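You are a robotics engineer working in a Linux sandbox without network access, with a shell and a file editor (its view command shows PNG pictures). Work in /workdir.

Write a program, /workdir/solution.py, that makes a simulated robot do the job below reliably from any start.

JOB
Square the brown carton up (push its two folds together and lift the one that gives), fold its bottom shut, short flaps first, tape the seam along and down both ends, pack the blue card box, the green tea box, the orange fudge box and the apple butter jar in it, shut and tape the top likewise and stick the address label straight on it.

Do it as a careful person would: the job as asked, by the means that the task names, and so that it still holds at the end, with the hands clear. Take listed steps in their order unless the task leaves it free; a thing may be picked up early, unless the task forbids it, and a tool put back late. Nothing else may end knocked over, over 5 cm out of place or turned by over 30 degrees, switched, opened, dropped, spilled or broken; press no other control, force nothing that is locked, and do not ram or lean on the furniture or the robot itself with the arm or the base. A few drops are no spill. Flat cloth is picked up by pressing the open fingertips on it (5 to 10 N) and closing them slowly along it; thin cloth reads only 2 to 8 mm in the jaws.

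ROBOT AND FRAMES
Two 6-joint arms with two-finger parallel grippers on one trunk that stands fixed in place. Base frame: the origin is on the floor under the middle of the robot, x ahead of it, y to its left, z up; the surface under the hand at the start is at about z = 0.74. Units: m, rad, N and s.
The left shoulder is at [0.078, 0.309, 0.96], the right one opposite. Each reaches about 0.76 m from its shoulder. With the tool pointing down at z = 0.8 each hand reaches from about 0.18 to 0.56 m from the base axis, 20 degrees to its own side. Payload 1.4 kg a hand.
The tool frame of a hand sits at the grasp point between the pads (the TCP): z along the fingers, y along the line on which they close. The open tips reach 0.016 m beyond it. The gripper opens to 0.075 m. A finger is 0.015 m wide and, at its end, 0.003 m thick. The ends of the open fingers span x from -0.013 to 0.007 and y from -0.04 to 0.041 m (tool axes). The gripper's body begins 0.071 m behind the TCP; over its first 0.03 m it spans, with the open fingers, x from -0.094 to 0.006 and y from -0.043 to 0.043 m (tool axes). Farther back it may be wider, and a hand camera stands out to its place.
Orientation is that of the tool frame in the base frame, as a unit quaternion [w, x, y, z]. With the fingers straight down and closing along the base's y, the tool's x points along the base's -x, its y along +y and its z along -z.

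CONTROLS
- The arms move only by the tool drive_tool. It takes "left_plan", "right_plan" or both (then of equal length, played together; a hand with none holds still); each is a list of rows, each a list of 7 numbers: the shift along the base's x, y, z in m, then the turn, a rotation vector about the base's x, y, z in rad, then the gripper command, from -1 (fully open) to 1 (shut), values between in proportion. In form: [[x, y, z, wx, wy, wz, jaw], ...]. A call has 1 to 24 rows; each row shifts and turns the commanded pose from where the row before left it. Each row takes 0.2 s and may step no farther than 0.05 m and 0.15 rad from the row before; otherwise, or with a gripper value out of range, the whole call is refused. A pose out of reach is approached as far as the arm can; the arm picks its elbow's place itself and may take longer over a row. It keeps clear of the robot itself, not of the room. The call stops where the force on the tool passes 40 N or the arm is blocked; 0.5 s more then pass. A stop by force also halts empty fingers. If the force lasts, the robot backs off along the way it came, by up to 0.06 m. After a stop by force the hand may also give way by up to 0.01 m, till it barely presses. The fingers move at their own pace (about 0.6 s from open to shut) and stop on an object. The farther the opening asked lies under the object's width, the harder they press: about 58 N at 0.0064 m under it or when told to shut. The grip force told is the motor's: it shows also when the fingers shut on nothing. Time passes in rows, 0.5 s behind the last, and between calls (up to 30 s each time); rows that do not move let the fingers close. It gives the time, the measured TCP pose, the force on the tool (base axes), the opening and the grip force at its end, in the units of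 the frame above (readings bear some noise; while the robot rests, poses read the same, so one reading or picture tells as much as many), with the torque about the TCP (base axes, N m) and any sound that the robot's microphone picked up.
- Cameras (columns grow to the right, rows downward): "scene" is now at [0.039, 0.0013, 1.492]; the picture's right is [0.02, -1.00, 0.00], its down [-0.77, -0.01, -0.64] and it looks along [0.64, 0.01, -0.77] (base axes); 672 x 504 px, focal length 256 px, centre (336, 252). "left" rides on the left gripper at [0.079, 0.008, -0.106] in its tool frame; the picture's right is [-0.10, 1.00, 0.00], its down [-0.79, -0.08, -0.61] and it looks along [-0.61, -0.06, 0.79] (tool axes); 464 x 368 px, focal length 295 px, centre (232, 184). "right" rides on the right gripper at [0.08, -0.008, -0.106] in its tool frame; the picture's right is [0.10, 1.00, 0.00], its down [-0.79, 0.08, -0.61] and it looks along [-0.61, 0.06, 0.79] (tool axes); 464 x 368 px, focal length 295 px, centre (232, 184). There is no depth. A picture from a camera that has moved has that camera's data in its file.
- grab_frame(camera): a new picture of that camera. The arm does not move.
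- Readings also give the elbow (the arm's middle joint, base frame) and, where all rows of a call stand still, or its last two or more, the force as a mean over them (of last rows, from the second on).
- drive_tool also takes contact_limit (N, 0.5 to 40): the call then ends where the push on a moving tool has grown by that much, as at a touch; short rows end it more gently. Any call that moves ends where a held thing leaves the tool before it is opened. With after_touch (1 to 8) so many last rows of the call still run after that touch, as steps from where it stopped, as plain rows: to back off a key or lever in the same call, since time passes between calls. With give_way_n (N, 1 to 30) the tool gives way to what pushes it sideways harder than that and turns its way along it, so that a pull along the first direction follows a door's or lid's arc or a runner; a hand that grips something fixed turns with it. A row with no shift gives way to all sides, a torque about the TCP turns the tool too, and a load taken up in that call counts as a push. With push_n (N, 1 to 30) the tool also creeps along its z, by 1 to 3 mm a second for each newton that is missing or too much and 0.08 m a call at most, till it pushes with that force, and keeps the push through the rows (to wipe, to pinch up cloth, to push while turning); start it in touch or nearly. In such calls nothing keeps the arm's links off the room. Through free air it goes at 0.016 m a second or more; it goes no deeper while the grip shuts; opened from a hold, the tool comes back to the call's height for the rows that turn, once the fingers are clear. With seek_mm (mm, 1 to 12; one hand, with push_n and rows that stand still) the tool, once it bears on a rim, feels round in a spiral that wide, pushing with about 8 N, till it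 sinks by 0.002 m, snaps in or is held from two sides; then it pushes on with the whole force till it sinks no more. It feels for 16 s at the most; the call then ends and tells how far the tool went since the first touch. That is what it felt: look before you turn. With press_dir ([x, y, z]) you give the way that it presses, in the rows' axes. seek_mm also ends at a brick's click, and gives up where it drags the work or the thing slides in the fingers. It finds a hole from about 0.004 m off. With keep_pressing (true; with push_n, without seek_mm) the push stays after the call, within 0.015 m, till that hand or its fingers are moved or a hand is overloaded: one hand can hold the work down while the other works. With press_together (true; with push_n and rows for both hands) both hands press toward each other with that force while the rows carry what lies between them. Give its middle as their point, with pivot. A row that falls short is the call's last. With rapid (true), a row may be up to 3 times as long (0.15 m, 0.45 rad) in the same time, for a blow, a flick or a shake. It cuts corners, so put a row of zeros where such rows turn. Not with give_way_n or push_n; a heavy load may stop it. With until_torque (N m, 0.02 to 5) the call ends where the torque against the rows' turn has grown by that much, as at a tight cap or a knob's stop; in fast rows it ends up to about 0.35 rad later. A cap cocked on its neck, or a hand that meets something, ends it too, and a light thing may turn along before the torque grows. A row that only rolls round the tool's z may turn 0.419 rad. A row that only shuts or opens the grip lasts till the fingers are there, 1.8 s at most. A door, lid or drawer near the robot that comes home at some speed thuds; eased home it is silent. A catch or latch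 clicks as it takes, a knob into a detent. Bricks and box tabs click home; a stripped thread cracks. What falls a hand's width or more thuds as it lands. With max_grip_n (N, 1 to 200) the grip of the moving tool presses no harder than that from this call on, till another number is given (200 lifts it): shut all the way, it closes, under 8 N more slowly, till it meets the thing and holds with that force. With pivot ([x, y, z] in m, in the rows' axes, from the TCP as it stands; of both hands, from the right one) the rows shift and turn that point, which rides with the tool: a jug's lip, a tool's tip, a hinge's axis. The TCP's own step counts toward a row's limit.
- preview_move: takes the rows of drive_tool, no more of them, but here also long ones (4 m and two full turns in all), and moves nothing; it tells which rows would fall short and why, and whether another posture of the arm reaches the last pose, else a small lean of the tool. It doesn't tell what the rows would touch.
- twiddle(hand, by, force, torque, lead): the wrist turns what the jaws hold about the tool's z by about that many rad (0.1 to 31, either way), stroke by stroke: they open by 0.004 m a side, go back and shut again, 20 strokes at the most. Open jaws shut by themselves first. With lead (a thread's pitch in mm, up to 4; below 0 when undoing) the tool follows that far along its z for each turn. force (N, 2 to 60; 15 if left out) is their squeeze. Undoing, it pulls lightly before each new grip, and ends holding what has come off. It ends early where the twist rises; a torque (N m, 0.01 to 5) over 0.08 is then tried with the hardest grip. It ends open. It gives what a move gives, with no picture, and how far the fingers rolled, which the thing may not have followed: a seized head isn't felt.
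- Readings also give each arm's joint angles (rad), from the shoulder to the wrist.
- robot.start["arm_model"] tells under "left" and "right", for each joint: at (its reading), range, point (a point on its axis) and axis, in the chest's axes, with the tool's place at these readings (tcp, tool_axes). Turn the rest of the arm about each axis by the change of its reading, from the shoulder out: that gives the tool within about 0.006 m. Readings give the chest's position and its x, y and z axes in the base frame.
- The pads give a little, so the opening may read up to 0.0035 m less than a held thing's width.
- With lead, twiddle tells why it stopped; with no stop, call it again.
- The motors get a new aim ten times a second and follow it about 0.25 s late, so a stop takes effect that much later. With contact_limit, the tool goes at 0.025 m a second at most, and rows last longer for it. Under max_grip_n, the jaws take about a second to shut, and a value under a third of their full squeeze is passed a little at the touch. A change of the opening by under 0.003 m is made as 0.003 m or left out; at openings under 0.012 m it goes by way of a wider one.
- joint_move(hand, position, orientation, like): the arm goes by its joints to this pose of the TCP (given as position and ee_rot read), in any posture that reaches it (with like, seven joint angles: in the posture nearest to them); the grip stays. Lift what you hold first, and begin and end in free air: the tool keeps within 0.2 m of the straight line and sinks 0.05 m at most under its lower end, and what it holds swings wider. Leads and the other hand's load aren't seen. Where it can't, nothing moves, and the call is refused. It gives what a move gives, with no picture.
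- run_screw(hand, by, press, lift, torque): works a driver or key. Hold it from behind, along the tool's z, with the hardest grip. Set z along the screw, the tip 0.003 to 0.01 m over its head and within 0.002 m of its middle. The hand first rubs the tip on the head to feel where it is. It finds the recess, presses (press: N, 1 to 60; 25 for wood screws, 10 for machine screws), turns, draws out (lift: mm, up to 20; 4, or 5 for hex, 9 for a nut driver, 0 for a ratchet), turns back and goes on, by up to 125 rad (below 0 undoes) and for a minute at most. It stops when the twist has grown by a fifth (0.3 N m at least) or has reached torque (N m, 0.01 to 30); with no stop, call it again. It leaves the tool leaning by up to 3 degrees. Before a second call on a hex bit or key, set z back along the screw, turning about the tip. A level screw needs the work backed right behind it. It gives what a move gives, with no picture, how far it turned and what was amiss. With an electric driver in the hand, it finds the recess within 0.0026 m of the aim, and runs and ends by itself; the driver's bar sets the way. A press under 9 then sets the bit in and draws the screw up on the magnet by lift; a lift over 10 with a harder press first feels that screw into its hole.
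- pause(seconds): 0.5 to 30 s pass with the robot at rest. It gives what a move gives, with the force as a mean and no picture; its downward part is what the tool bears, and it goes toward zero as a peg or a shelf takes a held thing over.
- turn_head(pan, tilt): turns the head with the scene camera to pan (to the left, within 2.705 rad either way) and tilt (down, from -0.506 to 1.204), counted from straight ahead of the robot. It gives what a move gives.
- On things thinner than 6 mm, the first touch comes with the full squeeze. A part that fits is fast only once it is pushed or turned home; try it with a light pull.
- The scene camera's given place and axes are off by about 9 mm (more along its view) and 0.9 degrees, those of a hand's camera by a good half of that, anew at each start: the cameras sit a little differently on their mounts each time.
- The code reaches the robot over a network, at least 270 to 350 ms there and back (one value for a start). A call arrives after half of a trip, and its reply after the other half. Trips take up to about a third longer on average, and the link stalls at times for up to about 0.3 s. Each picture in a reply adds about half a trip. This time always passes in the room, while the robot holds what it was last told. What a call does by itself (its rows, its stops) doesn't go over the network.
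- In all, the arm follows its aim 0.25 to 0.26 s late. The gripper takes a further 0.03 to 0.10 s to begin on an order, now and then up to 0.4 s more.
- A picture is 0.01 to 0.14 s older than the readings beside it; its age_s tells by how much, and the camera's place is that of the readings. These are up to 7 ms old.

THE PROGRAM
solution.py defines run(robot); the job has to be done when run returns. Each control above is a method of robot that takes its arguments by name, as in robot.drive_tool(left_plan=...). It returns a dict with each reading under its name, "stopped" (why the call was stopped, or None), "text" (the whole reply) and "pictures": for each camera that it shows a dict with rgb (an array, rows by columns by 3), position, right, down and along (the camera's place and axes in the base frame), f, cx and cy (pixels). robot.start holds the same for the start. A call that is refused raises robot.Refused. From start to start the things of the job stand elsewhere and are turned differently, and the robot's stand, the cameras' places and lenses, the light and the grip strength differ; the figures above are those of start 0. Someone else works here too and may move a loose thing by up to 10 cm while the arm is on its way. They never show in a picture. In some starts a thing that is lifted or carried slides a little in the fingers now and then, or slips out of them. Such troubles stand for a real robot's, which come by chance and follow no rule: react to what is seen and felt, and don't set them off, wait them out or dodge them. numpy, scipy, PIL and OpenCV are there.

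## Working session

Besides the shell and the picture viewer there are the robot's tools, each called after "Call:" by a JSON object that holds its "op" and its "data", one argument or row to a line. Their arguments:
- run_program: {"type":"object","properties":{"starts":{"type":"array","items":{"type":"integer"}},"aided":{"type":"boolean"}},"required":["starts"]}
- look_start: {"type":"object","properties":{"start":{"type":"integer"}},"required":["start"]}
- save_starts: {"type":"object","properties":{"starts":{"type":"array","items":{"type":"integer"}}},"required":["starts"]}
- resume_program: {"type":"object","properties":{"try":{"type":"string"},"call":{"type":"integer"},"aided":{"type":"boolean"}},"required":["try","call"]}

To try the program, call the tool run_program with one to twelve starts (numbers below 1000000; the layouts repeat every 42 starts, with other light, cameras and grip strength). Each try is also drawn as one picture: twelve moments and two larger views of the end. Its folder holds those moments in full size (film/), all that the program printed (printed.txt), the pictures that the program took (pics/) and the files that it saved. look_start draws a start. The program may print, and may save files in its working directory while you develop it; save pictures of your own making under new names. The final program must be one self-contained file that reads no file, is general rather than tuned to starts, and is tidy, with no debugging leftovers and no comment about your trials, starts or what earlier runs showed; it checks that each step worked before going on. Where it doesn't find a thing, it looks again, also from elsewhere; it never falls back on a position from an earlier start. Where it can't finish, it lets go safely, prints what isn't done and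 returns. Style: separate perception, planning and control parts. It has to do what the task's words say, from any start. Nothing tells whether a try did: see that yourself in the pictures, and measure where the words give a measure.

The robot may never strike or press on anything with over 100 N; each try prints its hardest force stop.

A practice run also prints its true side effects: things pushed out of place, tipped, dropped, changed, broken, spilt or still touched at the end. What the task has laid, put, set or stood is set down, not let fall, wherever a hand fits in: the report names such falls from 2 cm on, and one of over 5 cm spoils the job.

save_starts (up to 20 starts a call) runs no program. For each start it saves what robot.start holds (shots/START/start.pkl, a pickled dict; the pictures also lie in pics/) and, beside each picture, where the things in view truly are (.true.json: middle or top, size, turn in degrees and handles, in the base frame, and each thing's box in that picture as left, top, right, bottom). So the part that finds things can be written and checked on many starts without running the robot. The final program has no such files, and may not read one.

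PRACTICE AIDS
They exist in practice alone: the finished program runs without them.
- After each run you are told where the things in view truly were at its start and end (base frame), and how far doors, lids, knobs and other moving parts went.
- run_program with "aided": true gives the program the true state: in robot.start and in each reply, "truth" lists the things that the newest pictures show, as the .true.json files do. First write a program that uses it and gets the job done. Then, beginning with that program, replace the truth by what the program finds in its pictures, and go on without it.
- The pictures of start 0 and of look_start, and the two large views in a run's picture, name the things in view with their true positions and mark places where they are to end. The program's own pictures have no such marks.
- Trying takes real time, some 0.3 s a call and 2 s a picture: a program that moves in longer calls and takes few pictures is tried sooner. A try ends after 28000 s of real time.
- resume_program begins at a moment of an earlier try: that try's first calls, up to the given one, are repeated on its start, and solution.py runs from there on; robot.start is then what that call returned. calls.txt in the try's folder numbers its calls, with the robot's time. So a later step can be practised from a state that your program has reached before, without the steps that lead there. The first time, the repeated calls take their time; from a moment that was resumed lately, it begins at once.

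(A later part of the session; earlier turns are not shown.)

```bash
cd /workdir && cat > t_76.py <<'E'
import core as c, dv, numpy as np, cv2, sys
from core import *
for s,L in dv.logs('100',76):
    es=[e for e in L if e['camera']=='scene' and 'state' in e]
    print([(e['n'],np.abs(dv.joints(e,RIGHT)-Arm.PARKED).max()<.15 and np.abs(dv.joints(e,LEFT)-Arm.PARKED).max()<.15) for e in es if e['n']<70])
    e=[e for e in es if np.abs(dv.joints(e,RIGHT)-Arm.PARKED).max()<.15 and np.abs(dv.joints(e,LEFT)-Arm.PARKED).max()<.15][1]
    v,S=dv.view_of(e); print(e['n'])
    table=find_table(v); print(table); lf=find_leaflet(v,table); print(lf); things=[]
    for t in (Feeder(0,0,0),Gun(0,0,0),*GOODS):
        g=find_thing(v,t,lambda p:table.inset(p)>0); tt=true_thing(e['T'],t); print(t.name,diff(g,tt) if tt else g); things+=[(g,(0,255,255))]
        if g is None:
            m=v.mask(tt.hulls(),-1); print(np.percentile(v.light[m],[10,30,50,70]).round(2).tolist(),np.median(v.tint[m],0).round(2).tolist(),likeness(v,t)[m].mean())
    S=Scene(table,lf,brown_print(v,lf)); print(find_carton(v,S,[Carton(.45,-.15,0)],{}))
    dv.mont([dv.overlay(v,e['pic']['rgb'],things,z=2)[200:800,200:1200]],1)
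E
OMP_NUM_THREADS=1 timeout 550 python t_76.py 2>&1 | grep -v Warn; cat runs/100_start72/log.txt | tail -22
```

```text
[(4, np.True_), (7, np.False_), (10, np.False_), (12, np.False_), (14, np.False_), (17, np.False_), (20, np.False_), (22, np.False_), (24, np.False_), (27, np.False_), (31, np.False_), (34, np.False_), (38, np.False_), (40, np.False_), (43, np.False_), (46, np.False_), (49, np.False_), (51, np.False_), (53, np.True_), (54, np.True_), (56, np.True_), (58, np.True_), (62, np.True_), (64, np.False_), (66, np.False_), (69, np.False_)]
53
Table(x=np.float64(0.22000000000000003), y=np.float64(-0.25250000000000006), yaw=np.float64(0.0))
Leaflet(x=np.float64(0.6498973909195426), y=np.float64(-0.23991693342261675), yaw=np.float64(4.792470404676746))
label feeder none
[0.28, 0.37, 0.58, 1.02] [0.0, -0.029999999329447746] 0.22922403
tape gun Gun(x=np.float64(0.55706270155667), y=np.float64(-0.5398803778275102), yaw=np.float64(7.810747760211019))
blue card box -0,-1,1
green tea box -1,-1,0
orange fudge box -1,-2,3
apple butter jar 27,121,11
Carton(x=np.float64(0.3985652565833486), y=np.float64(-0.11989489702075552), yaw=np.float64(16.596617170742686), standing=False, shear=2.0, near=0.0, right=0.0, far=0.0, left=0.0, tail_shut=False)
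 C 472 -108 38 up s90 [0 0 0 0]  ~ 1,-3,1 
# pack the green tea box 488 980s
 C 471 -108 38 up s90 [0 0 0 0]  ~ 2,-2,1 
Trying to pack the green tea box: the green tea box is not in the jaws.
 C 471 -108 38 up s90 [0 0 0 0]  ~ 2,-2,1 
# pack the orange fudge box 553 1102s
 C 465 -113 39 up s90 [0 0 0 0]  ~ 2,-3,0 
# pack the apple butter jar 594 1191s
 C 461 -116 39 up s90 [0 0 0 0]  ~ 1,-2,1 
# fold the top shut 639 1282s
 C 461 -117 39 up s90 [0 0 0 0]  ~ 1,-2,1 
 C 470 -107 38 up s91 [-2 38 1 -1]  ~ 0,-1,0 
 C 469 -106 37 up s91 [-2 64 1 107]  ~ -0,-1,1 
Trying to fold the top shut: stopped in row 1 (right hand): the force on the tool passed its limit at 40 N (the readings are from after the stop); the commanded pose is now the measured one.
 C 473 -47 58 up s90 [0 90 0 66]  ~ 2,-2,1 
 C 474 -48 58 up s91 [1 64 1 107]  ~ -0,-1,1 
Trying to fold the top shut: the right hand met something.
 C 467 12 70 up s90 [0 90 0 66]  ~ 1,-2,2 
Trying to fold the top shut: the right hand has no reach for the move.
 C 467 12 70 up s90 [0 90 0 66]  ~ 1,-2,2 
Trying to fold the top shut: the right hand has no reach for the move.
Not done: fold the top shut; tape the top; stick the label on; put the tape gun back.
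```

View /workdir/v/a.png

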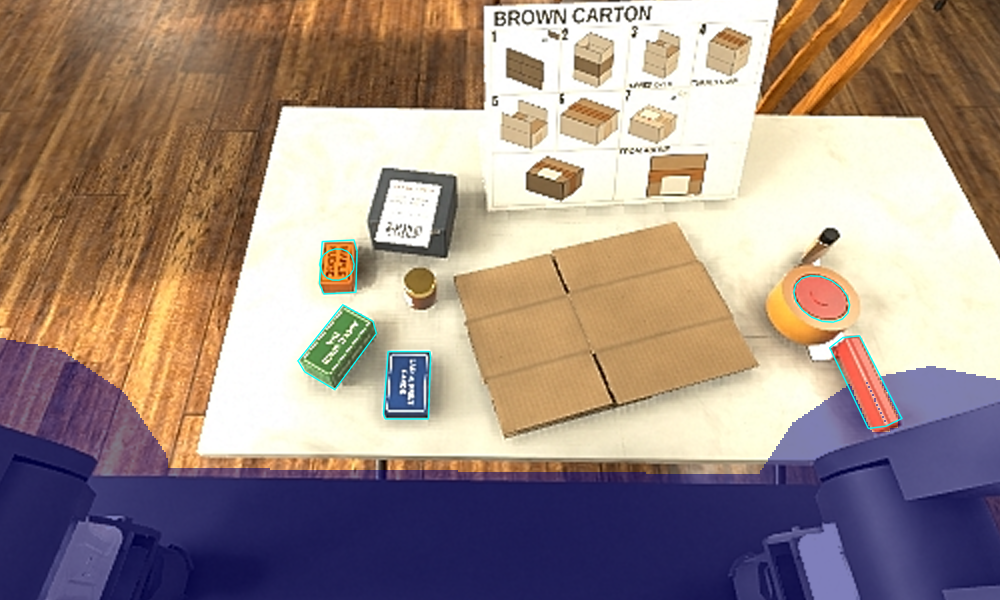

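Call:
{"op": "save_starts", "data": {
  "starts": [200,201,202,203,204,205,206,207,208,209,210,211,212,213,214,215,216,217,218,219]
}}

```text
shots/200: start.pkl, pics/000_scene.true.json, pics/000_right.true.json, pics/000_left.true.json
shots/201: start.pkl, pics/000_scene.true.json, pics/000_right.true.json, pics/000_left.true.json
shots/202: start.pkl, pics/000_scene.true.json, pics/000_right.true.json, pics/000_left.true.json
shots/203: start.pkl, pics/000_scene.true.json, pics/000_right.true.json, pics/000_left.true.json
shots/204: start.pkl, pics/000_scene.true.json, pics/000_right.true.json, pics/000_left.true.json
shots/205: start.pkl, pics/000_scene.true.json, pics/000_right.true.json, pics/000_left.true.json
shots/206: start.pkl, pics/000_scene.true.json, pics/000_right.true.json, pics/000_left.true.json
shots/207: start.pkl, pics/000_scene.true.json, pics/000_right.true.json, pics/000_left.true.json
shots/208: start.pkl, pics/000_scene.true.json, pics/000_right.true.json, pics/000_left.true.json
shots/209: start.pkl, pics/000_scene.true.json, pics/000_right.true.json, pics/000_left.true.json
shots/210: start.pkl, pics/000_scene.true.json, pics/000_right.true.json, pics/000_left.true.json
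shots/211: start.pkl, pics/000_scene.true.json, pics/000_right.true.json, pics/000_left.true.json
shots/212: start.pkl, pics/000_scene.true.json, pics/000_right.true.json, pics/000_left.true.json
shots/213: start.pkl, pics/000_scene.true.json, pics/000_right.true.json, pics/000_left.true.json
shots/214: start.pkl, pics/000_scene.true.json, pics/000_right.true.json, pics/000_left.true.json
shots/215: start.pkl, pics/000_scene.true.json, pics/000_right.true.json, pics/000_left.true.json
shots/216: start.pkl, pics/000_scene.true.json, pics/000_right.true.json, pics/000_left.true.json
shots/217: start.pkl, pics/000_scene.true.json, pics/000_right.true.json, pics/000_left.true.json
shots/218: start.pkl, pics/000_scene.true.json, pics/000_right.true.json, pics/000_left.true.json
shots/219: start.pkl, pics/000_scene.true.json, pics/000_right.true.json, pics/000_left.true.json
```

```bash
cd /workdir && ls t_*.py; sed -n '/^class Good/,/^class Gun/p' src/30_things.py; cat t_see.py 2>/dev/null | head -50
```

```text
t_76.py
t_a.py
t_amb.py
t_arc.py
t_arm.py
t_arms.py
t_b.py
t_bias.py
t_bias2.py
t_bias3.py
t_bias4.py
t_bias5.py
t_c.py
t_cal.py
t_cal2.py
t_cal3.py
t_cal4.py
t_cal5.py
t_cal6.py
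t_cam.py
t_conf.py
t_conf2.py
t_cov.py
t_down.py
t_err.py
t_fit.py
t_fold.py
t_fold2.py
t_fold3.py
t_gap.py
t_gap2.py
t_gun.py
t_gun2.py
t_gunb.py
t_gunb2.py
t_held.py
t_jar.py
t_lay.py
t_map.py
t_map2.py
t_meet.py
t_pair.py
t_pass.py
t_per.py
t_pin.py
t_places.py
t_pnp.py
t_press.py
t_rol2.py
t_roll.py
t_self.py
t_self3.py
t_self4.py
t_snd.py
t_snd2.py
t_sq.py
t_sqmap.py
t_stage.py
t_stow.py
t_tape.py
t_taped.py
t_tip.py
t_tmp.py
t_tmp2.py
class Good(Thing):
    name: str
    size: tuple
    tint: tuple                         # log of red over green and of green over blue
    tolerance: tuple                    # spread in hue and least share of the tint's strength
    round: bool = False
    z: float = TABLE_Z

    @property
    def frame(self):
        return Frame.level(self.x, self.y, self.yaw, self.z)

    def boxes(self):
        long, wide, high = self.size
        return [self.frame.box((-long / 2, -wide / 2, 0), (long / 2, wide / 2, high))]

    def turns(self, step):
        """Angles by which it is worth turning."""
        return V(0, -45, 45) if self.round else np.arange(-90, 91, step)

    def hulls(self):
        """Of the jar, only the lid."""
        long, _, high = self.size
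        return [self.frame.place(disc(long / 2, high - 0.011, high))] if self.round else super().hulls()


GOODS = [Good(0, 0, 0, 'blue card box', (0.09, 0.058, 0.02), (-0.33, -0.55), (0.5, 0.3)),
         Good(0, 0, 0, 'green tea box', (0.1, 0.052, 0.038), (-0.42, 0.46), (0.5, 0.22)),
         Good(0, 0, 0, 'orange fudge box', (0.075, 0.048, 0.03), (0.62, 0.8), (0.4, 0.5)),
         Good(0, 0, 0, 'apple butter jar', (0.048, 0.048, 0.048), (0.17, 0.63), (0.27, 0.4), round=True)]


@dataclass(frozen=True)
class Gun(Thing):
```

Call:
{"op": "save_starts", "data": {
  "starts": [220,221,222,223,224,225,226,227,228,229,230,231,232,233,234,235,236,237,238,239]
}}

```text
shots/220: start.pkl, pics/000_scene.true.json, pics/000_right.true.json, pics/000_left.true.json
shots/221: start.pkl, pics/000_scene.true.json, pics/000_right.true.json, pics/000_left.true.json
shots/222: start.pkl, pics/000_scene.true.json, pics/000_right.true.json, pics/000_left.true.json
shots/223: start.pkl, pics/000_scene.true.json, pics/000_right.true.json, pics/000_left.true.json
shots/224: start.pkl, pics/000_scene.true.json, pics/000_right.true.json, pics/000_left.true.json
shots/225: start.pkl, pics/000_scene.true.json, pics/000_right.true.json, pics/000_left.true.json
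shots/226: start.pkl, pics/000_scene.true.json, pics/000_right.true.json, pics/000_left.true.json
shots/227: start.pkl, pics/000_scene.true.json, pics/000_right.true.json, pics/000_left.true.json
shots/228: start.pkl, pics/000_scene.true.json, pics/000_right.true.json, pics/000_left.true.json
shots/229: start.pkl, pics/000_scene.true.json, pics/000_right.true.json, pics/000_left.true.json
shots/230: start.pkl, pics/000_scene.true.json, pics/000_right.true.json, pics/000_left.true.json
shots/231: start.pkl, pics/000_scene.true.json, pics/000_right.true.json, pics/000_left.true.json
shots/232: start.pkl, pics/000_scene.true.json, pics/000_right.true.json, pics/000_left.true.json
shots/233: start.pkl, pics/000_scene.true.json, pics/000_right.true.json, pics/000_left.true.json
shots/234: start.pkl, pics/000_scene.true.json, pics/000_right.true.json, pics/000_left.true.json
shots/235: start.pkl, pics/000_scene.true.json, pics/000_right.true.json, pics/000_left.true.json
shots/236: start.pkl, pics/000_scene.true.json, pics/000_right.true.json, pics/000_left.true.json
shots/237: start.pkl, pics/000_scene.true.json, pics/000_right.true.json, pics/000_left.true.json
shots/238: start.pkl, pics/000_scene.true.json, pics/000_right.true.json, pics/000_left.true.json
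shots/239: start.pkl, pics/000_scene.true.json, pics/000_right.true.json, pics/000_left.true.json
```

Call:
{"op": "save_starts", "data": {
  "starts": [240,241,242,243,244,245,246,247,248,249,250,251,252,253,254,255,256,257,258,259]
}}

```text
shots/240: start.pkl, pics/000_scene.true.json, pics/000_right.true.json, pics/000_left.true.json
shots/241: start.pkl, pics/000_scene.true.json, pics/000_right.true.json, pics/000_left.true.json
shots/242: start.pkl, pics/000_scene.true.json, pics/000_right.true.json, pics/000_left.true.json
shots/243: start.pkl, pics/000_scene.true.json, pics/000_right.true.json, pics/000_left.true.json
shots/244: start.pkl, pics/000_scene.true.json, pics/000_right.true.json, pics/000_left.true.json
shots/245: start.pkl, pics/000_scene.true.json, pics/000_right.true.json, pics/000_left.true.json
shots/246: start.pkl, pics/000_scene.true.json, pics/000_right.true.json, pics/000_left.true.json
shots/247: start.pkl, pics/000_scene.true.json, pics/000_right.true.json, pics/000_left.true.json
shots/248: start.pkl, pics/000_scene.true.json, pics/000_right.true.json, pics/000_left.true.json
shots/249: start.pkl, pics/000_scene.true.json, pics/000_right.true.json, pics/000_left.true.json
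shots/250: start.pkl, pics/000_scene.true.json, pics/000_right.true.json, pics/000_left.true.json
shots/251: start.pkl, pics/000_scene.true.json, pics/000_right.true.json, pics/000_left.true.json
shots/252: start.pkl, pics/000_scene.true.json, pics/000_right.true.json, pics/000_left.true.json
shots/253: start.pkl, pics/000_scene.true.json, pics/000_right.true.json, pics/000_left.true.json
shots/254: start.pkl, pics/000_scene.true.json, pics/000_right.true.json, pics/000_left.true.json
shots/255: start.pkl, pics/000_scene.true.json, pics/000_right.true.json, pics/000_left.true.json
shots/256: start.pkl, pics/000_scene.true.json, pics/000_right.true.json, pics/000_left.true.json
shots/257: start.pkl, pics/000_scene.true.json, pics/000_right.true.json, pics/000_left.true.json
shots/258: start.pkl, pics/000_scene.true.json, pics/000_right.true.json, pics/000_left.true.json
shots/259: start.pkl, pics/000_scene.true.json, pics/000_right.true.json, pics/000_left.true.json
```

Call:
{"op": "save_starts", "data": {
  "starts": [260,261,262,263,264,265,266,267,268,269,270,271,272,273,274,275,276,277,278,279]
}}

```text
shots/260: start.pkl, pics/000_scene.true.json, pics/000_right.true.json, pics/000_left.true.json
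shots/261: start.pkl, pics/000_scene.true.json, pics/000_right.true.json, pics/000_left.true.json
shots/262: start.pkl, pics/000_scene.true.json, pics/000_right.true.json, pics/000_left.true.json
shots/263: start.pkl, pics/000_scene.true.json, pics/000_right.true.json, pics/000_left.true.json
shots/264: start.pkl, pics/000_scene.true.json, pics/000_right.true.json, pics/000_left.true.json
shots/265: start.pkl, pics/000_scene.true.json, pics/000_right.true.json, pics/000_left.true.json
shots/266: start.pkl, pics/000_scene.true.json, pics/000_right.true.json, pics/000_left.true.json
shots/267: start.pkl, pics/000_scene.true.json, pics/000_right.true.json, pics/000_left.true.json
shots/268: start.pkl, pics/000_scene.true.json, pics/000_right.true.json, pics/000_left.true.json
shots/269: start.pkl, pics/000_scene.true.json, pics/000_right.true.json, pics/000_left.true.json
shots/270: start.pkl, pics/000_scene.true.json, pics/000_right.true.json, pics/000_left.true.json
shots/271: start.pkl, pics/000_scene.true.json, pics/000_right.true.json, pics/000_left.true.json
shots/272: start.pkl, pics/000_scene.true.json, pics/000_right.true.json, pics/000_left.true.json
shots/273: start.pkl, pics/000_scene.true.json, pics/000_right.true.json, pics/000_left.true.json
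shots/274: start.pkl, pics/000_scene.true.json, pics/000_right.true.json, pics/000_left.true.json
shots/275: start.pkl, pics/000_scene.true.json, pics/000_right.true.json, pics/000_left.true.json
shots/276: start.pkl, pics/000_scene.true.json, pics/000_right.true.json, pics/000_left.true.json
shots/277: start.pkl, pics/000_scene.true.json, pics/000_right.true.json, pics/000_left.true.json
shots/278: start.pkl, pics/000_scene.true.json, pics/000_right.true.json, pics/000_left.true.json
shots/279: start.pkl, pics/000_scene.true.json, pics/000_right.true.json, pics/000_left.true.json
```

```bash
cd /workdir; cat t_per.py; sed -n '/^class Table/,/^class Good/p' src/30_things.py
```

```text
from dv import *
from core import *
import time
np.set_printoptions(precision=3,suppress=True,linewidth=200)
ims=[]
for n,L in logs('054'):
    t0=time.time(); v=View(L[0]['pic']); T={}
    for e in L: T.update(e['T'])
    v.hidden|=v.mask([PLATFORM.corners()],2)
    for a in ARMS: v.hide(*a.balls(Arm.PARKED))
    tb=find_table(v); lf=find_leaflet(v,tb); ok=lambda p:tb.inset(p)>0 and p[0]<.75
    th=[tb,lf]
    ok=lambda p:tb.inset(p)>0 and not v.mask(lf.hulls())[tuple(v.project(p).astype(int)[::-1])]
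    th+=[find_good(v,g,ok) for g in GOODS]+[find_feeder(v,ok),find_gun(v,ok)]
    ev=np.where(v.mask(tb.hulls()),2*v.brown()-1,-v.pale()); ev[v.mask([b.corners() for t in th[1:] if t for b in t.boxes()],1)&(ev>0)]=0
    gs=[Carton(x,y,yaw) for x in np.arange(.25,.56,.04) for y in np.arange(-.35,.05,.04) for yaw in(-30,-10,10,30)]
    c=Fit(v,ev,gs).refine(gs,PLACE,keep=1); c=Fit(v,ev,[c]).refine([c],PLACE); th.append(c)
    im=cv2.resize(L[0]['pic']['rgb'],None,fx=2,fy=2,interpolation=cv2.INTER_CUBIC); im[cv2.resize(np.uint8(v.hidden),None,fx=2,fy=2)>0]//=2
    for t in th:
        if t:
            for h in t.hulls(): cv2.polylines(im,[cv2.convexHull(np.int32((v.project(h)+.5)*2*16-8))],True,(0,255,255),1,cv2.LINE_AA,4)
    ims.append(cv2.resize(im[140:740,300:1280],None,fx=.5,fy=.5,interpolation=cv2.INTER_AREA))
    print(n,'%.1fs'%(time.time()-t0),'table',np.array([tb.x,tb.yaw,tb.y]),'leaf',lf and np.array([lf.x-tb.x,lf.y,lf.yaw]),'gun',th[7] and np.array([th[7].x,th[7].y,th[7].yaw]),[t is not None for t in th].count(False))
    pickle.dump((th,T),open(f'/tmp/th{n}.pkl','wb'))
mont(ims,3)
class Table(Thing):
    """Its frame lies in the middle of the near edge."""
    DEPTH, WIDTH = 0.65, 1.2

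    def boxes(self):
        return [self.frame.box((0, -self.WIDTH / 2, -0.03), (self.DEPTH, self.WIDTH / 2, 0))]

    def hulls(self):
        return [self.boxes()[0].corners()[1::2]]

    def inset(self, points):
        """How far points lie within the edges."""
        x, y, _ = np.moveaxis(self.frame.local(points), -1, 0)
        return np.min([x, self.DEPTH - x, self.WIDTH / 2 - np.abs(y)], 0)


@dataclass(frozen=True)
class Leaflet(Thing):
    """A board that leans away from the robot; its frame lies on its foot."""
    WIDTH, HEIGHT, LEAN = 0.42, 0.297, 28

    def boxes(self):
        return [self.frame.child(NIL, Ry(self.LEAN)).box((-0.004, -self.WIDTH / 2, 0),
                                                         (0.05, self.WIDTH / 2, self.HEIGHT))]

    def hulls(self):
        return [self.frame.child(NIL, Ry(self.LEAN)).box((0, -self.WIDTH / 2, 0),
                                                         (0, self.WIDTH / 2, self.HEIGHT)).corners()]


LABEL = V(0.114, 0.076, 0)


@dataclass(frozen=True)
class Feeder(Thing):
    """The label lies on top and juts out toward the frame's -x."""
    name = 'label feeder'
    HEIGHT, LABEL_AT = 0.075, -0.026

    def boxes(self):
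        return [self.frame.box((-0.056, -0.057, 0), (0.056, 0.057, self.HEIGHT)), self.label()]

    def label(self):
        return Box(self.frame.at(self.LABEL_AT, 0, self.HEIGHT), self.frame.axes, LABEL / 2)

    def hulls(self):
        return [self.boxes()[0].corners()]

    def holes(self):
        return [self.label().corners()]


@dataclass(frozen=True)
class Label(Thing):
    """The label on the shut carton, with its long side along the frame's y."""

    def boxes(self):
        return [Box(self.frame.at(0, 0, Carton.WALL + Carton.CARD), self.frame.axes, LABEL[[1, 0, 2]] / 2)]


@dataclass(frozen=True)
class Good(Thing):
```

```bash
cd /workdir && cat > t_survey.py <<'E'
"""t_survey.py [N..]: perception on saved starts; prints only failures among things that are in clear view"""
import core as c, dv, numpy as np, cv2, sys, json, glob, pickle, os
from core import *
from multiprocessing import Pool
def load(n):
    S=pickle.load(open(f'shots/{n}/start.pkl','rb')); T=json.load(open(f'shots/{n}/pics/000_scene.true.json')); T=T['things'] if isinstance(T,dict) else T
    T={t['name']:t for t in T}
    for a in ARMS: a.errors=np.zeros(9)
    p=S['pictures']['scene']; v=View(Camera.of(p),p['rgb']); v.hidden|=v.mask([PLATFORM.corners()],2)
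    for a in ARMS: v.hide(*a.balls(dv.joints(S,a),.075))
    return v,p['rgb'],T
def one(n):
    v,rgb,T=load(n); out=[]; R={}
    table=find_table(v)
    if not table: return n,['NO TABLE'],R
    lf=find_leaflet(v,table)
    if not lf: return n,['NO LEAFLET'],R
    S=Scene(table,lf,brown_print(v,lf)); eye=Eye(None); eye.scene=S; eye.find=lambda name,finder,view:finder(view); R['table']=table; R['leaflet']=lf
    for t in (Feeder(0,0,0),Gun(0,0,0),*GOODS):
        g=eye.thing(t,v); tt=true_thing(T,t)
        if g:
            if isinstance(t,Good): S.goods[t.name]=g
            elif isinstance(t,Gun): S.gun=g
            else: S.feeder=g
        if not tt: continue
        vis=1-v.hidden[v.mask(tt.hulls(),2)].mean()
        ok=g and length(g.points().mean(0)-tt.points().mean(0))<.04 and (getattr(t,'round',0) or abs(wrapped(g.yaw-tt.yaw,180))<10)
        if vis>.85:
            R[t.name]=g if ok else None
            if ok: R[t.name+' q']=Fit(v,2*likeness(v,g)-1,[g]).quality(g)
            if not ok: out.append(f'{t.name} {diff(g,tt)}')
    return n,out,R
if __name__=='__main__':
    ns=list(map(int,sys.argv[1:])) or sorted(int(os.path.basename(d)) for d in glob.glob('shots/*'))
    res=Pool(2).map(one,ns); pickle.dump(res,open('/tmp/survey.pkl','wb'))
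    for n,out,R in res:
        if out: print(n,*out,sep=' | ')
    for t in (Feeder,Gun,*GOODS):
        q=sorted((R[t.name+' q'][0]-2*R[t.name+' q'][1],n) for n,_,R in res if t.name+' q' in R)
        print(t.name,len(q),'median %.2f'%q[len(q)//2][0],*['%d:%.2f'%(n,x) for x,n in q[:6]])
E
OMP_NUM_THREADS=1 timeout 570 python t_survey.py 2>&1 | grep -v Warn
```

```text
7 | NO TABLE
17 | NO TABLE
22 | NO TABLE
25 | NO TABLE
29 | NO LEAFLET
31 | NO TABLE
32 | NO TABLE
201 | NO TABLE
207 | NO TABLE
208 | NO TABLE
227 | NO TABLE
232 | NO TABLE
235 | NO TABLE
258 | NO TABLE
259 | NO TABLE
261 | NO TABLE
269 | NO TABLE
273 | NO TABLE
274 | NO TABLE
277 | NO TABLE
label feeder 82 median 0.50 0:0.23 268:0.24 14:0.24 38:0.31 262:0.32 245:0.33
tape gun 1 median 0.71 34:0.71
blue card box 104 median 0.74 3:0.59 254:0.60 279:0.62 264:0.62 24:0.63 268:0.63
green tea box 92 median 0.83 9:0.70 254:0.73 216:0.73 279:0.74 24:0.75 263:0.75
orange fudge box 83 median 0.66 30:0.50 272:0.53 223:0.55 0:0.55 216:0.55 279:0.55
apple butter jar 94 median 0.67 223:0.52 216:0.54 242:0.54 263:0.55 11:0.56 209:0.57
```

```bash
cd /workdir && cat > t_tmp.py <<'E'
from t_survey import *
ims=[]
for n in (7,17,22,25,29,31,201,208,232,259,273,277):
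    v,rgb,T=load(n)
    guesses = [Table(x, y, 0) for x in np.arange(0.1, 0.4, 0.05) for y in np.arange(-0.5, 0.2, 0.05)]
    fit = Fit(v, 2 * filled(v.pale()) - 1, guesses); table = fit.refine(guesses, dict(x=0.02, y=0.02, yaw=2), keep=1, rounds=4)
    m=v.mask(table.hulls()); print(n,'%.2f'%fit.quality(table)[0],'hidden %.2f'%v.hidden[m].mean(),brief(table))
    ims.append(dv.overlay(v,rgb,[(table,(0,255,255))],z=1)[130:430,130:630])
dv.mont(ims,3)
E
OMP_NUM_THREADS=1 timeout 570 python t_tmp.py 2>&1 | grep -v Warn
```

```text
7 0.12 hidden 0.58 228 -199 1
17 0.08 hidden 0.65 157 -211 0
22 0.19 hidden 0.53 165 -157 -1
25 0.19 hidden 0.51 165 -161 -0
29 0.23 hidden 0.50 143 -201 -0
31 0.17 hidden 0.53 177 -137 -2
201 0.15 hidden 0.62 337 -268 14
208 0.18 hidden 0.51 230 -254 0
232 0.08 hidden 0.61 179 -161 1
259 0.18 hidden 0.49 193 -208 1
273 0.18 hidden 0.44 196 -187 1
277 0.16 hidden 0.59 157 -154 -0
```

View /workdir/v/a.png

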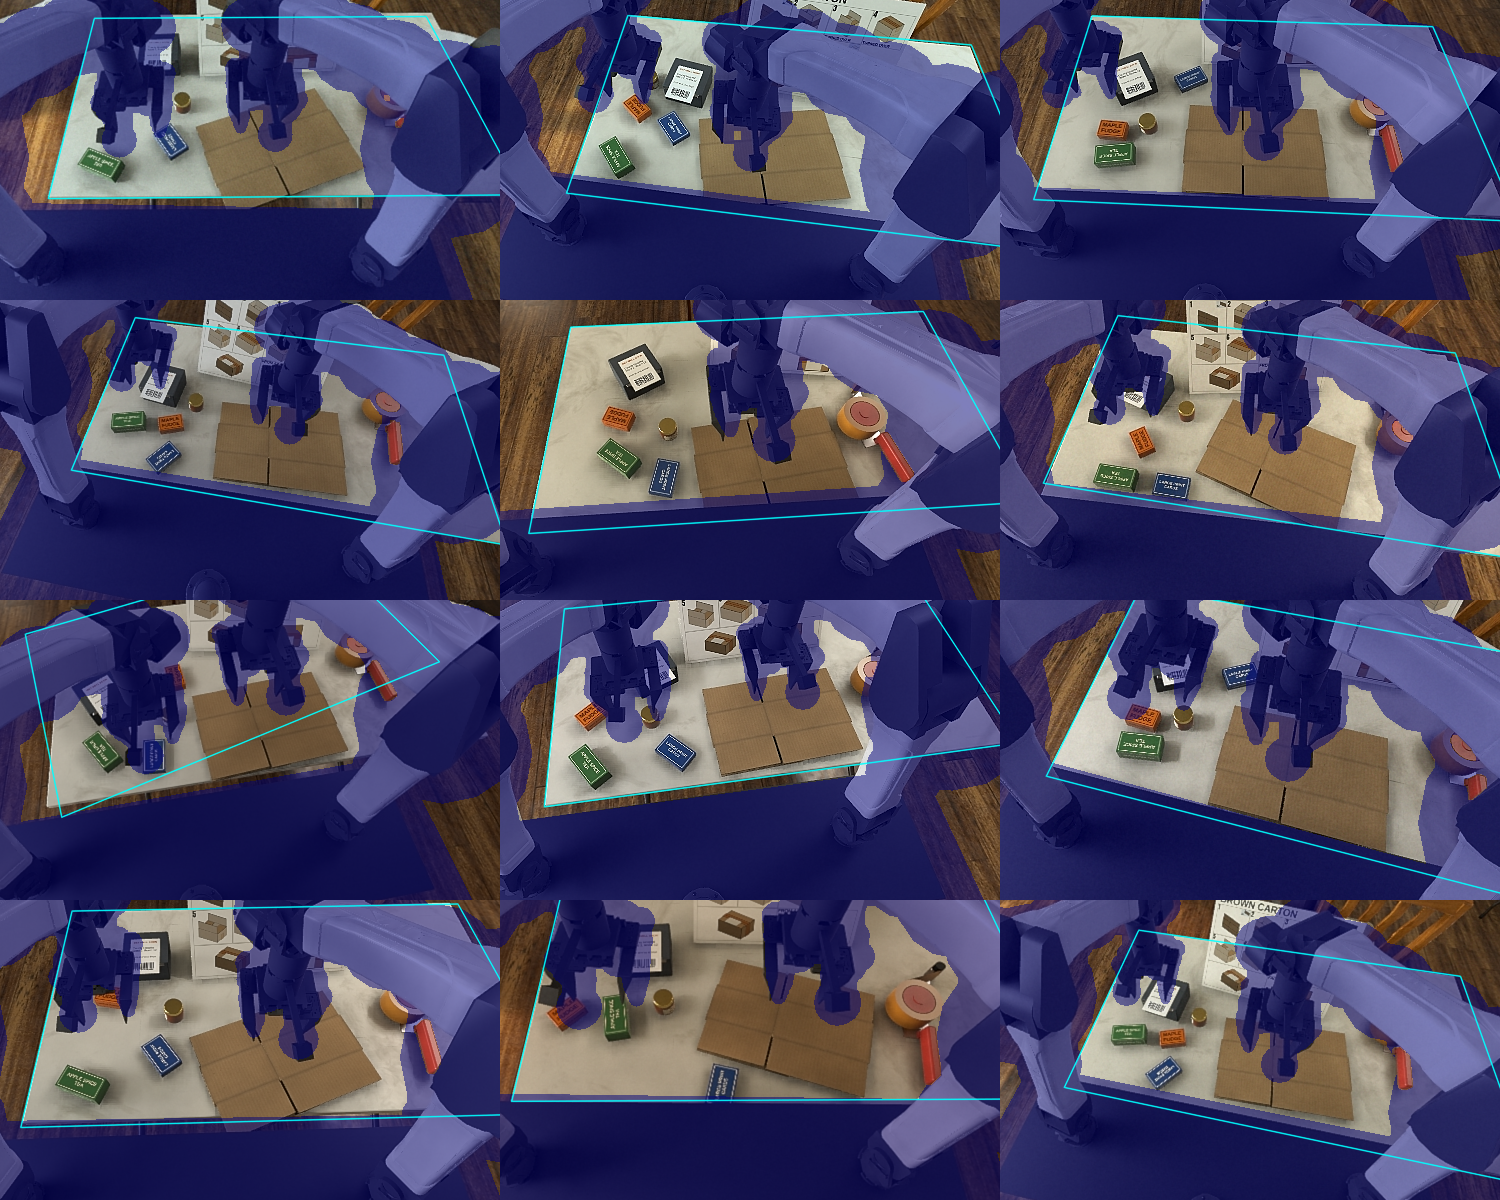

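```bash
cd /workdir && cat > t_tmp.py <<'E'
from t_survey import *
def level(v,rgb):
    m=v.mask([BASE.box((0.3,-0.6,TABLE_Z),(0.6,0.35,TABLE_Z)).corners()]); r=rgb[m][0]/np.maximum(v.tone[m][0],1e-6); return r
res=pickle.load(open('/tmp/survey.pkl','rb')); rows=[]
for n,_,R in res:
    v,rgb,T=load(n); l=(rgb[200:300,300:400].astype(float).sum((0,1))/v.tone[200:300,300:400].sum((0,1))); f=R.get('label feeder')
    m=v.mask(f.hulls(),-2)&~v.mask(f.holes(),2)&~v.hidden if f else None
    rows.append((n,*l,*(np.percentile(v.light[m],[25,50,75]) if f and m.sum()>10 else [np.nan]*3),np.median(v.tint[m].sum(-1)) if f and m.sum()>10 else np.nan))
A=np.array(rows); np.set_printoptions(precision=2)
print('level pct',np.percentile(A[:,1:4].mean(1),[0,5,25,50,75,95,100]))
print(A[np.argsort(-A[:,1:4].mean(1))[:6]]); print(A[np.argsort(-np.nan_to_num(A[:,6]))[:8]]); print(np.nanpercentile(A[:,4:],[5,50,95],axis=0))
for run in('100','098','095'):
  o=[]
  for s,L in dv.logs(run):
    e=L[0]; v=View(Camera.of(e['pic']),e['pic']['rgb']); l=e['pic']['rgb'][200:300,300:400].astype(float).sum((0,1))/v.tone[200:300,300:400].sum((0,1)); o.append('%d:%d'%(s,l.mean()))
  print(run,*o)
print([(int(a[0]),int(a[1:4].mean())) for a in A if 42<=a[0]<=45])
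E
OMP_NUM_THREADS=1 timeout 570 python t_tmp.py 2>&1 | grep -v Warn
```

```text
level pct [136.33 144.42 162.42 176.   187.   209.83 227.67]
[[258.   236.   229.   218.      nan    nan    nan    nan]
 [ 26.   232.   230.   220.     0.17   0.18   0.39  -0.16]
 [276.   241.   226.   202.     0.19   0.34   0.36  -0.13]
 [  8.   230.   218.   195.     0.16   0.33   0.36  -0.15]
 [252.   230.   221.   191.      nan    nan    nan    nan]
 [263.   223.   219.   195.     0.27   0.34   0.36  -0.16]]
[[ 20.   202.   198.   180.     0.18   0.35   0.53  -0.18]
 [ 23.   153.   147.   133.     0.18   0.36   0.42  -0.18]
 [236.   180.   176.   163.     0.15   0.17   0.41  -0.17]
 [ 27.   193.   185.   167.     0.23   0.38   0.41  -0.17]
 [230.   157.   149.   137.     0.15   0.33   0.4   -0.18]
 [272.   220.   204.   184.     0.15   0.33   0.4   -0.16]
 [243.   195.   184.   164.01   0.15   0.38   0.39  -0.16]
 [229.   191.   179.   163.     0.25   0.36   0.39  -0.16]]
[[ 0.14  0.17  0.33 -0.18]
 [ 0.2   0.31  0.35 -0.15]
 [ 0.27  0.35  0.4  -0.08]]
100 66:197 67:220 68:208 69:177 70:173 71:223 72:181 73:171 74:175 75:152 76:250 77:180
098 45:201 49:209 50:178 55:185 58:163 59:181 60:170 61:182 62:185 63:187 64:174 65:155
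095 42:207 44:169 46:166 47:179 49:209 50:178 51:187 52:156 53:140 54:172 56:183 57:168
[(42, 205), (43, 178), (44, 162), (45, 199)]
```

```bash
cd /workdir && cp -r src src_101 && cat > /tmp/ed1.py <<'E'
from ed import *
sub('40',"""        pale = pale if len(pale) > 100 else sample
        self.tone = rgb / np.median(pale[pale.mean(1) >= np.percentile(pale.mean(1), 50)], 0)
""","""        pale = pale if len(pale) > 100 else sample
        unburnt = pale[pale.max(1) <= max(248, np.percentile(pale.max(1), 5))]
        level, hue = (np.median(part[part.mean(1) >= np.median(part.mean(1))], 0) + 0.1 for part in (pale, unburnt))
        self.tone = rgb / (hue * (level / hue).max())
""")
sub('75',"""        scene.goods = {good.name: self.thing(good, view) for good in GOODS}
""","""        for good in GOODS:
            scene.goods[good.name] = self.thing(good, view)
""")
between('75',"        def finder(view):\n            covered","        return self.find(thing.name","""        def finder(view):
            covered = view.mask(scene.leaflet.hulls() + ([carton.mouth()] if carton and carton.standing else []))
            return find_thing(view, thing, lambda place: scene.table.inset(place) > 0 and not covered[view.pixels(place)]
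                              and all(length((place - good.frame.origin)[:2]) > 0.035 for good in others))
""")
sub('75',"""        scene, carton = self.scene, self.scene.carton

""","""        scene, carton = self.scene, self.scene.carton
        others = [good for good in scene.goods.values() if good.name != thing.name]

""")
sub('30',"ROLL = V(-0.117, 0.056, 0)","ROLL = V(-0.105, 0.06, 0)")
sub('30',"(-0.294, 0.02, 0.013), (-0.175, 0.045, 0.045)","(-0.292, 0.02, 0.013), (-0.165, 0.045, 0.045)")
sub('30',"box((-0.056, -0.03, 0), (0.056, 0.03, 0.058))","box((-0.054, -0.03, 0), (0.054, 0.03, 0.058))")
sub('30',"Gun.ROLL + disc(0.056, 0.005, 0.053)","Gun.ROLL + disc(0.053, 0.005, 0.053)")
sub('60',"GUN_GRASP = Frame(V(-0.197,","GUN_GRASP = Frame(V(-0.187,")
E
cat ed.py; PYTHONPATH=/workdir python /tmp/ed1.py && python build.py e_job.py ORACLE=False TRIES=4 && OMP_NUM_THREADS=1 timeout 550 python t_76.py 2>&1 | tail -9 | cut -c1-150; OMP_NUM_THREADS=1 timeout 250 python t_gunb2.py 2>&1 | head -9;  OMP_NUM_THREADS=1 timeout 250 python t_held.py
```

```text
def sub(f,a,b,n=1):
    f='/workdir/'+f if '/' in f or f.endswith('.py') else __import__('glob').glob('/workdir/src/%s_*.py'%f)[0]
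    s=open(f).read(); assert s.count(a)>=1,(f,a); assert n!=1 or s.count(a)==1,('many',f,a); open(f,'w').write(s.replace(a,b))
def between(f,a,b,new):
    """replace from the start of a up to (not including) b"""
    f='/workdir/'+f if '/' in f or f.endswith('.py') else __import__('glob').glob('/workdir/src/%s_*.py'%f)[0]
    s=open(f).read(); assert s.count(a)==1,(f,a,s.count(a)); i=s.index(a); j=s.index(b,i+1) if b else len(s); open(f,'w').write(s[:i]+new+s[j:])
Table(x=np.float64(0.21785713533751216), y=np.float64(-0.2517050874266411), yaw=np.float64(0.0799513083973053))
Leaflet(x=np.float64(0.5866680541601434), y=np.float64(-0.26320884390105437), yaw=np.float64(18.208243801947837))
label feeder -2,-2,-1
tape gun Gun(x=np.float64(0.546887411791409), y=np.float64(-0.5491302637876434), yaw=np.float64(5.809187346669065))
blue card box 0,-0,1
green tea box -1,-2,1
orange fudge box -1,-2,4
apple butter jar 27,122,11
Carton(x=np.float64(0.3989959008059919), y=np.float64(-0.11896209092132425), yaw=np.float64(16.437169617170213), standing=False, shear=2.0, near=0.0, 
13 base [-1.87  2.  ] [2.79 1.59] gun [-1.09  2.15] [2.94 1.83] yaw 0.01844119541334084 0.8125461002709442
-0.75 3 [ 0.36 -0.66 33.33 -0.86  2.1   0.17  2.19 -0.69]
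-0.65 4 [ 0.37 -0.61 22.5  -3.69  2.9  -2.29  3.68  0.43]
-0.58 2 [ 0.36 -0.53  4.5  -3.68  2.32 -3.29  1.65 -0.15]
-0.5 4 [ 0.36 -0.48 11.75  0.09  0.88  0.27  0.84  0.22]
-40 1 [  0.37  -0.5  -10.    -7.11   1.73  -7.31   0.46   0.84]
0 5 [ 0.35 -0.51 11.4  -1.04  0.93 -0.85  1.09  0.25]
15 4 [ 0.37 -0.61 19.25 -2.59  3.44 -1.31  4.12  0.13]
30 3 [ 0.37 -0.64 40.67 -0.54  1.97  0.87  1.85 -0.78]
66 330 -6 2 true-est [-0.3 -2.   1.2]
67 340 -4 2 true-est [ 1.2 -1.4  0.6]
67 784 -1 3 true-est [ 0.9 -1.5  1.2]
68 385 -8 0 true-est [ 3.2 -4.4 -2.7]
69 407 -10 2 true-est [-1.8  1.6  1.1]
70 346 -5 1 true-est [ 3.7 -0.4  0.1]
70 751 -9 1 true-est [ 3.5 -0.9 -1.3]
71 358 -9 2 true-est [ 2.  -1.5 -1.1]
71 772 -9 2 true-est [ 0.4 -1.6  0.8]
72 352 -7 2 true-est [-3.1 -1.4 -0.9]
73 334 -9 31 true-est [-2.8  1.9 -9.2]
74 361 -2 1 true-est [1.  2.8 1.4]
74 780 -4 1 true-est [ 0.2 -0.  -0.4]
75 359 -9 2 true-est [-3.5 -0.6 -0.1]
77 363 -8 1 true-est [-1.  -2.4  2.6]
```

```bash
cd /workdir && cat > t_leaf.py <<'E'
import core as c, dv, numpy as np, cv2, sys
from core import *
ims=[]; names=set()
for run in ('100','098','095'):
  for s,L in dv.logs(run):
    es=[e for e in L if e['camera']=='scene' and 'state' in e and e['note'].startswith('find') and np.abs(dv.joints(e,RIGHT)-Arm.PARKED).max()<.15 and np.abs(dv.joints(e,LEFT)-Arm.PARKED).max()<.15]
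    o=[]
    for e in es[:2]:
        v,S=dv.view_of(e); names|=set(e['T']); table=find_table(v); lf=find_leaflet(v,table); o.append(brief(lf) if lf else None)
    T=[t for k,t in e['T'].items() if 'leaf' in k or 'instr' in k]
    print(s,*o,[(np.int32(V(*t['centre'])*1000).tolist(),round(t['yaw'])) for t in T],sep=' | ')
    if s in (76,71,67):
        ev=np.where(v.mask(table.hulls(), 1), 0, 2 * filled(v.pale() * (v.light > 0.65)) - 1)
        ims+=[dv.overlay(v,e['pic']['rgb'],[(lf,(0,255,255)),(table,(255,0,0))],z=1)[:330,170:640],np.uint8(np.dstack([ev*127+128]*3))[:330,170:640]]
print(names); dv.mont(ims[::2]+ims[1::2],3)
E
OMP_NUM_THREADS=1 timeout 550 python t_leaf.py 2>&1 | cut -c1-150
```

```text
66 | 692 -246 -3 | 672 -267 -0 | []
67 | 591 -75 -9 | 575 -68 -8 | []
68 | 788 -313 -3 | 764 -298 -3 | []
69 | 595 -241 -3 | 587 -261 -2 | []
70 | 680 -249 0 | 663 -245 3 | []
71 | 607 -284 -8 | 593 -269 -8 | []
72 | 615 -166 1 | 629 -170 -0 | []
73 | 579 -82 7 | 588 -95 8 | []
74 | 703 -309 -1 | 718 -294 -3 | []
75 | 624 -262 -8 | 631 -274 -8 | []
76 | 563 -284 30 | 587 -263 18 | []
77 | 601 -161 0 | 623 -171 0 | []
45 | 674 -260 -0 | 672 -272 0 | []
49 | 626 -190 2 | 607 -190 3 | []
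50 | 596 -226 6 | 607 -235 6 | []
55 | 651 -368 -2 | 657 -356 -2 | []
58 | 711 -213 -1 | 701 -214 2 | []
59 | 575 -246 -6 | 540 -228 -5 | []
60 | 723 -356 2 | 734 -355 -0 | []
61 | 672 -220 -1 | 669 -221 0 | []
62 | 716 -205 1 | 712 -200 -0 | []
63 | 623 -198 -3 | 614 -188 -1 | []
64 | 615 -185 -2 | 616 -171 0 | []
65 | 662 -316 -0 | 667 -319 -0 | []
42 | 766 -285 -5 | 735 -289 -3 | []
44 | 666 -222 -4 | 663 -218 -5 | []
46 | 711 -258 0 | 677 -252 2 | []
47 | 708 -175 0 | 704 -191 1 | []
49 | 626 -190 2 | 606 -190 3 | []
50 | 596 -227 6 | 606 -235 6 | []
51 | 657 -231 -1 | 622 -223 1 | []
52 | 731 -352 -2 | 718 -368 -1 | []
53 | 630 -233 -1 | 616 -223 1 | []
54 | 637 -334 -9 | 658 -328 -10 | []
56 | 623 -314 -7 | 617 -312 -7 | []
57 | 742 -244 1 | 723 -269 1 | []
{'brown carton back wall', 'red tape gun', 'orange fudge box', 'brown carton', 'brown carton inside', 'apple butter jar', 'green tea box', 'brown cart
```

View /workdir/v/a.png

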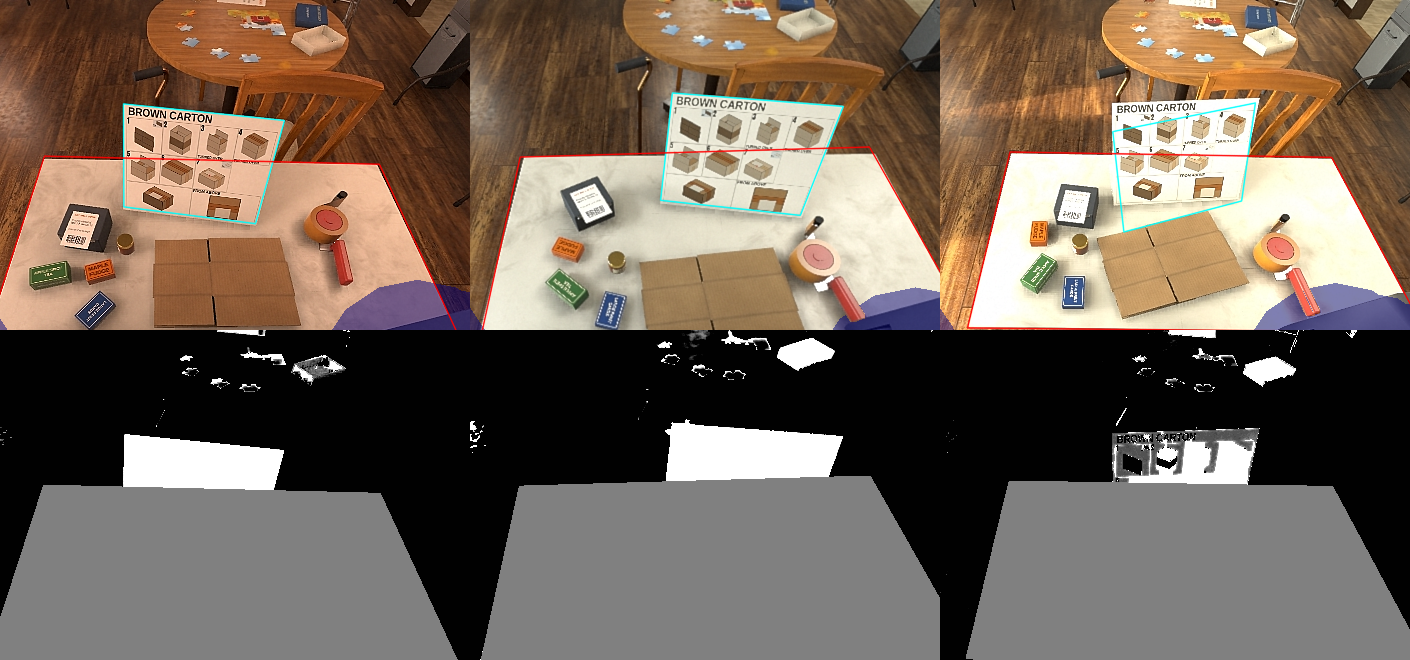

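```bash
cd /workdir && cat > /tmp/ed2.py <<'E'
from ed import *
sub('40',"        self.tint = -np.diff(np.log(self.tone + 0.03))\n","        self.tint = -np.diff(np.log(self.tone + 0.03)) * (rgb.min(2, keepdims=True) < 232)\n")
E
PYTHONPATH=/workdir python /tmp/ed2.py && python build.py e_job.py ORACLE=False TRIES=4 && OMP_NUM_THREADS=1 timeout 550 python t_76.py 2>&1 | tail -9 | cut -c1-150 | head -3; python trc.py 100 72 712 740 r; grep -n "" src/60_scripts.py | sed -n 205,254p
```

```text
Table(x=np.float64(0.220746023429261), y=np.float64(-0.2547796187231847), yaw=np.float64(0.5293840514777812))
Leaflet(x=np.float64(0.6492598750379137), y=np.float64(-0.2403311780954335), yaw=np.float64(4.954920894729031))
label feeder -2,-2,-1
712 r -120,75,31 z70,0,-71 g75 F-1,1,-1  
713 r -109,76,38 z71,0,-69 g75 F-1,0,2  
714 r -106,75,37 z71,0,-70 g75 F-9,0,0  
715 r -101,76,36 z71,0,-69 g74 F-13,0,3  
716 r -91,75,37 z69,0,-71 g74 F-16,1,6  
717 r -82,72,36 z67,-1,-73 g74 F-18,1,10  
718 r -86,71,12 z60,-1,-79 g75 F-6,0,4  
719 r -86,74,10 z59,0,-80 g75 F-5,0,0  
720 r -85,73,10 z59,0,-80 g74 F-1,0,1  
721 r -85,73,11 z59,0,-80 g74 F-6,-1,-1  
722 r -85,73,10 z57,0,-81 g74 F-19,0,10  
723 r -85,72,10 z57,-1,-81 g74 F-24,1,14  
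724 r -85,72,9 z57,-1,-81 g74 F-18,1,15  
725 r -85,72,10 z57,-1,-82 g74 F-22,2,14  
726 r -82,72,6 z55,-2,-83 g74 F-21,1,21  
727 r -82,72,5 z55,-2,-83 g74 F-26,2,18  
728 r -82,72,5 z55,-2,-83 g74 F-23,4,20  
729 r -83,72,5 z55,-2,-83 g74 F-25,3,18  
730 r -79,71,5 z54,-2,-83 g74 F-23,3,24  
731 r -78,70,5 z54,-2,-84 g74 F-26,3,24  
732 r -80,67,10 z54,-4,-83 g75 F-2,0,2  stopped in row 1 (right hand): the force on the tool passed 
733 r -79,67,10 z54,-4,-83 g75 F-1,0,3  
734 r -79,67,10 z54,-4,-83 g75 F-1,0,3  
735 r -78,67,10 z54,-4,-83 g75 F-2,0,3  
736 r -125,94,100 z53,-2,-84 g75 F0,-1,-3  
737 r -124,94,101 z54,-2,-84 g75 F0,0,0  
738 r -124,94,101 z54,-2,-84 g75 F0,0,-1  
739 r -327,-183,137 z25,-51,-81 g0 F-2,1,-2  
740 r -590,-146,186 z-30,-54,-77 g0 F-2,-2,2  
205:    angles, lever, along, clear, force = (np.asarray(value, float)[..., None]
206:                                          for value in (angles, lever, along, clear, force))
207:    blade, back = cosd(angles) * UP - sind(angles) * outward, cosd(angles) * outward + sind(angles) * UP
208:    moment = (0.28 + 0.05 * np.radians(angles) if short else 0.41) * ramp(angles - rest, -4, 14 + 0.45 * rest)
209:    if rest < 45:
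210:        push = force * moment / lever * (0.1 * ramp(angles, 90, 60) * blade - back)     # lest the tip slide to the hinge
211:    else:
212:        push = force * moment / lever * -UP / np.maximum(sind(angles), 0.7)             # nothing may be holding the carton
213:    return hinge + along * np.abs(np.cross(outward, UP)) + lever * blade + clear * back, push
214:
215:
216:NEAR, FAR, TO_LEFT, TO_RIGHT = V(-1, 0, 0), V(1, 0, 0), V(0, 1, 0), V(0, -1, 0)
217:
218:
219:def steadied(carton):
220:    return replace(carton, shear=90, right=38)
221:
222:
223:def plan_steadying(carton, target, room):
224:    """The right hand pinches its short flap, slides the carton to its place and folds the flap part way.
225:
226:    That keeps the carton square; pushed on its flaps alone, it would fold flat again.
227:    """
228:    lean, along = choices((15, 5, 25, 35), (0, -0.02, 0.02, -0.035))
229:    frames = carton.toward(target, np.linspace(0, 1, 4)).child(carton.frame.local(carton.rim.origin))
230:
231:    def phase(rim, angle, gap, rise=0.0):
232:        flap = rim.child(V(0, -Carton.LONG / 2, -0.004), Rx(-angle))
233:        return Path(RIGHT, vectors(along, 0, Carton.FLAP - 0.011 + rise), tilted(lean), gap, spot=NIL).within(flap)
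234:    boxes = replace(target, near=0, far=0).boxes()
235:    placed = room.touching(*boxes[:5], boxes[6])
236:    return (choose(((lean - 15) / 20) ** 2 + (along / 0.05) ** 2,
237:                   (room.touching(*carton.boxes()), phase(carton.rim, carton.right, 0.06, V(0.045, 0))),
238:                   (room, phase(frames, carton.right, 0)),
239:                   (placed, phase(target.rim, V(12, 24, 36, 48, steadied(target).right), 0)),
240:                   (placed, phase(target.rim, V(33, 29), 0.03, V(0, 0.045))))
241:            + sweep(room, frames.place(carton.rim.local(carton.points())[:, None])))
242:
243:
244:HOLD_GAP = 0.056
245:LONG_ARC = np.r_[-6, np.arange(0, 91, 10)]
246:SPRUNG = 53                             # the angle to which a folded long flap goes back
247:
248:
249:def plan_short_flaps(carton, room, *beside):
250:    """The left hand, astride the far flap, folds its short flap and holds it; the right bends its one well over."""
251:    rim, boxes = carton.rim, replace(carton, near=0, far=0).boxes()
252:    room = room.touching(*boxes[:4], boxes[4])
253:    askew, last = choices((0, -7, 7), (70, 64))
254:
```

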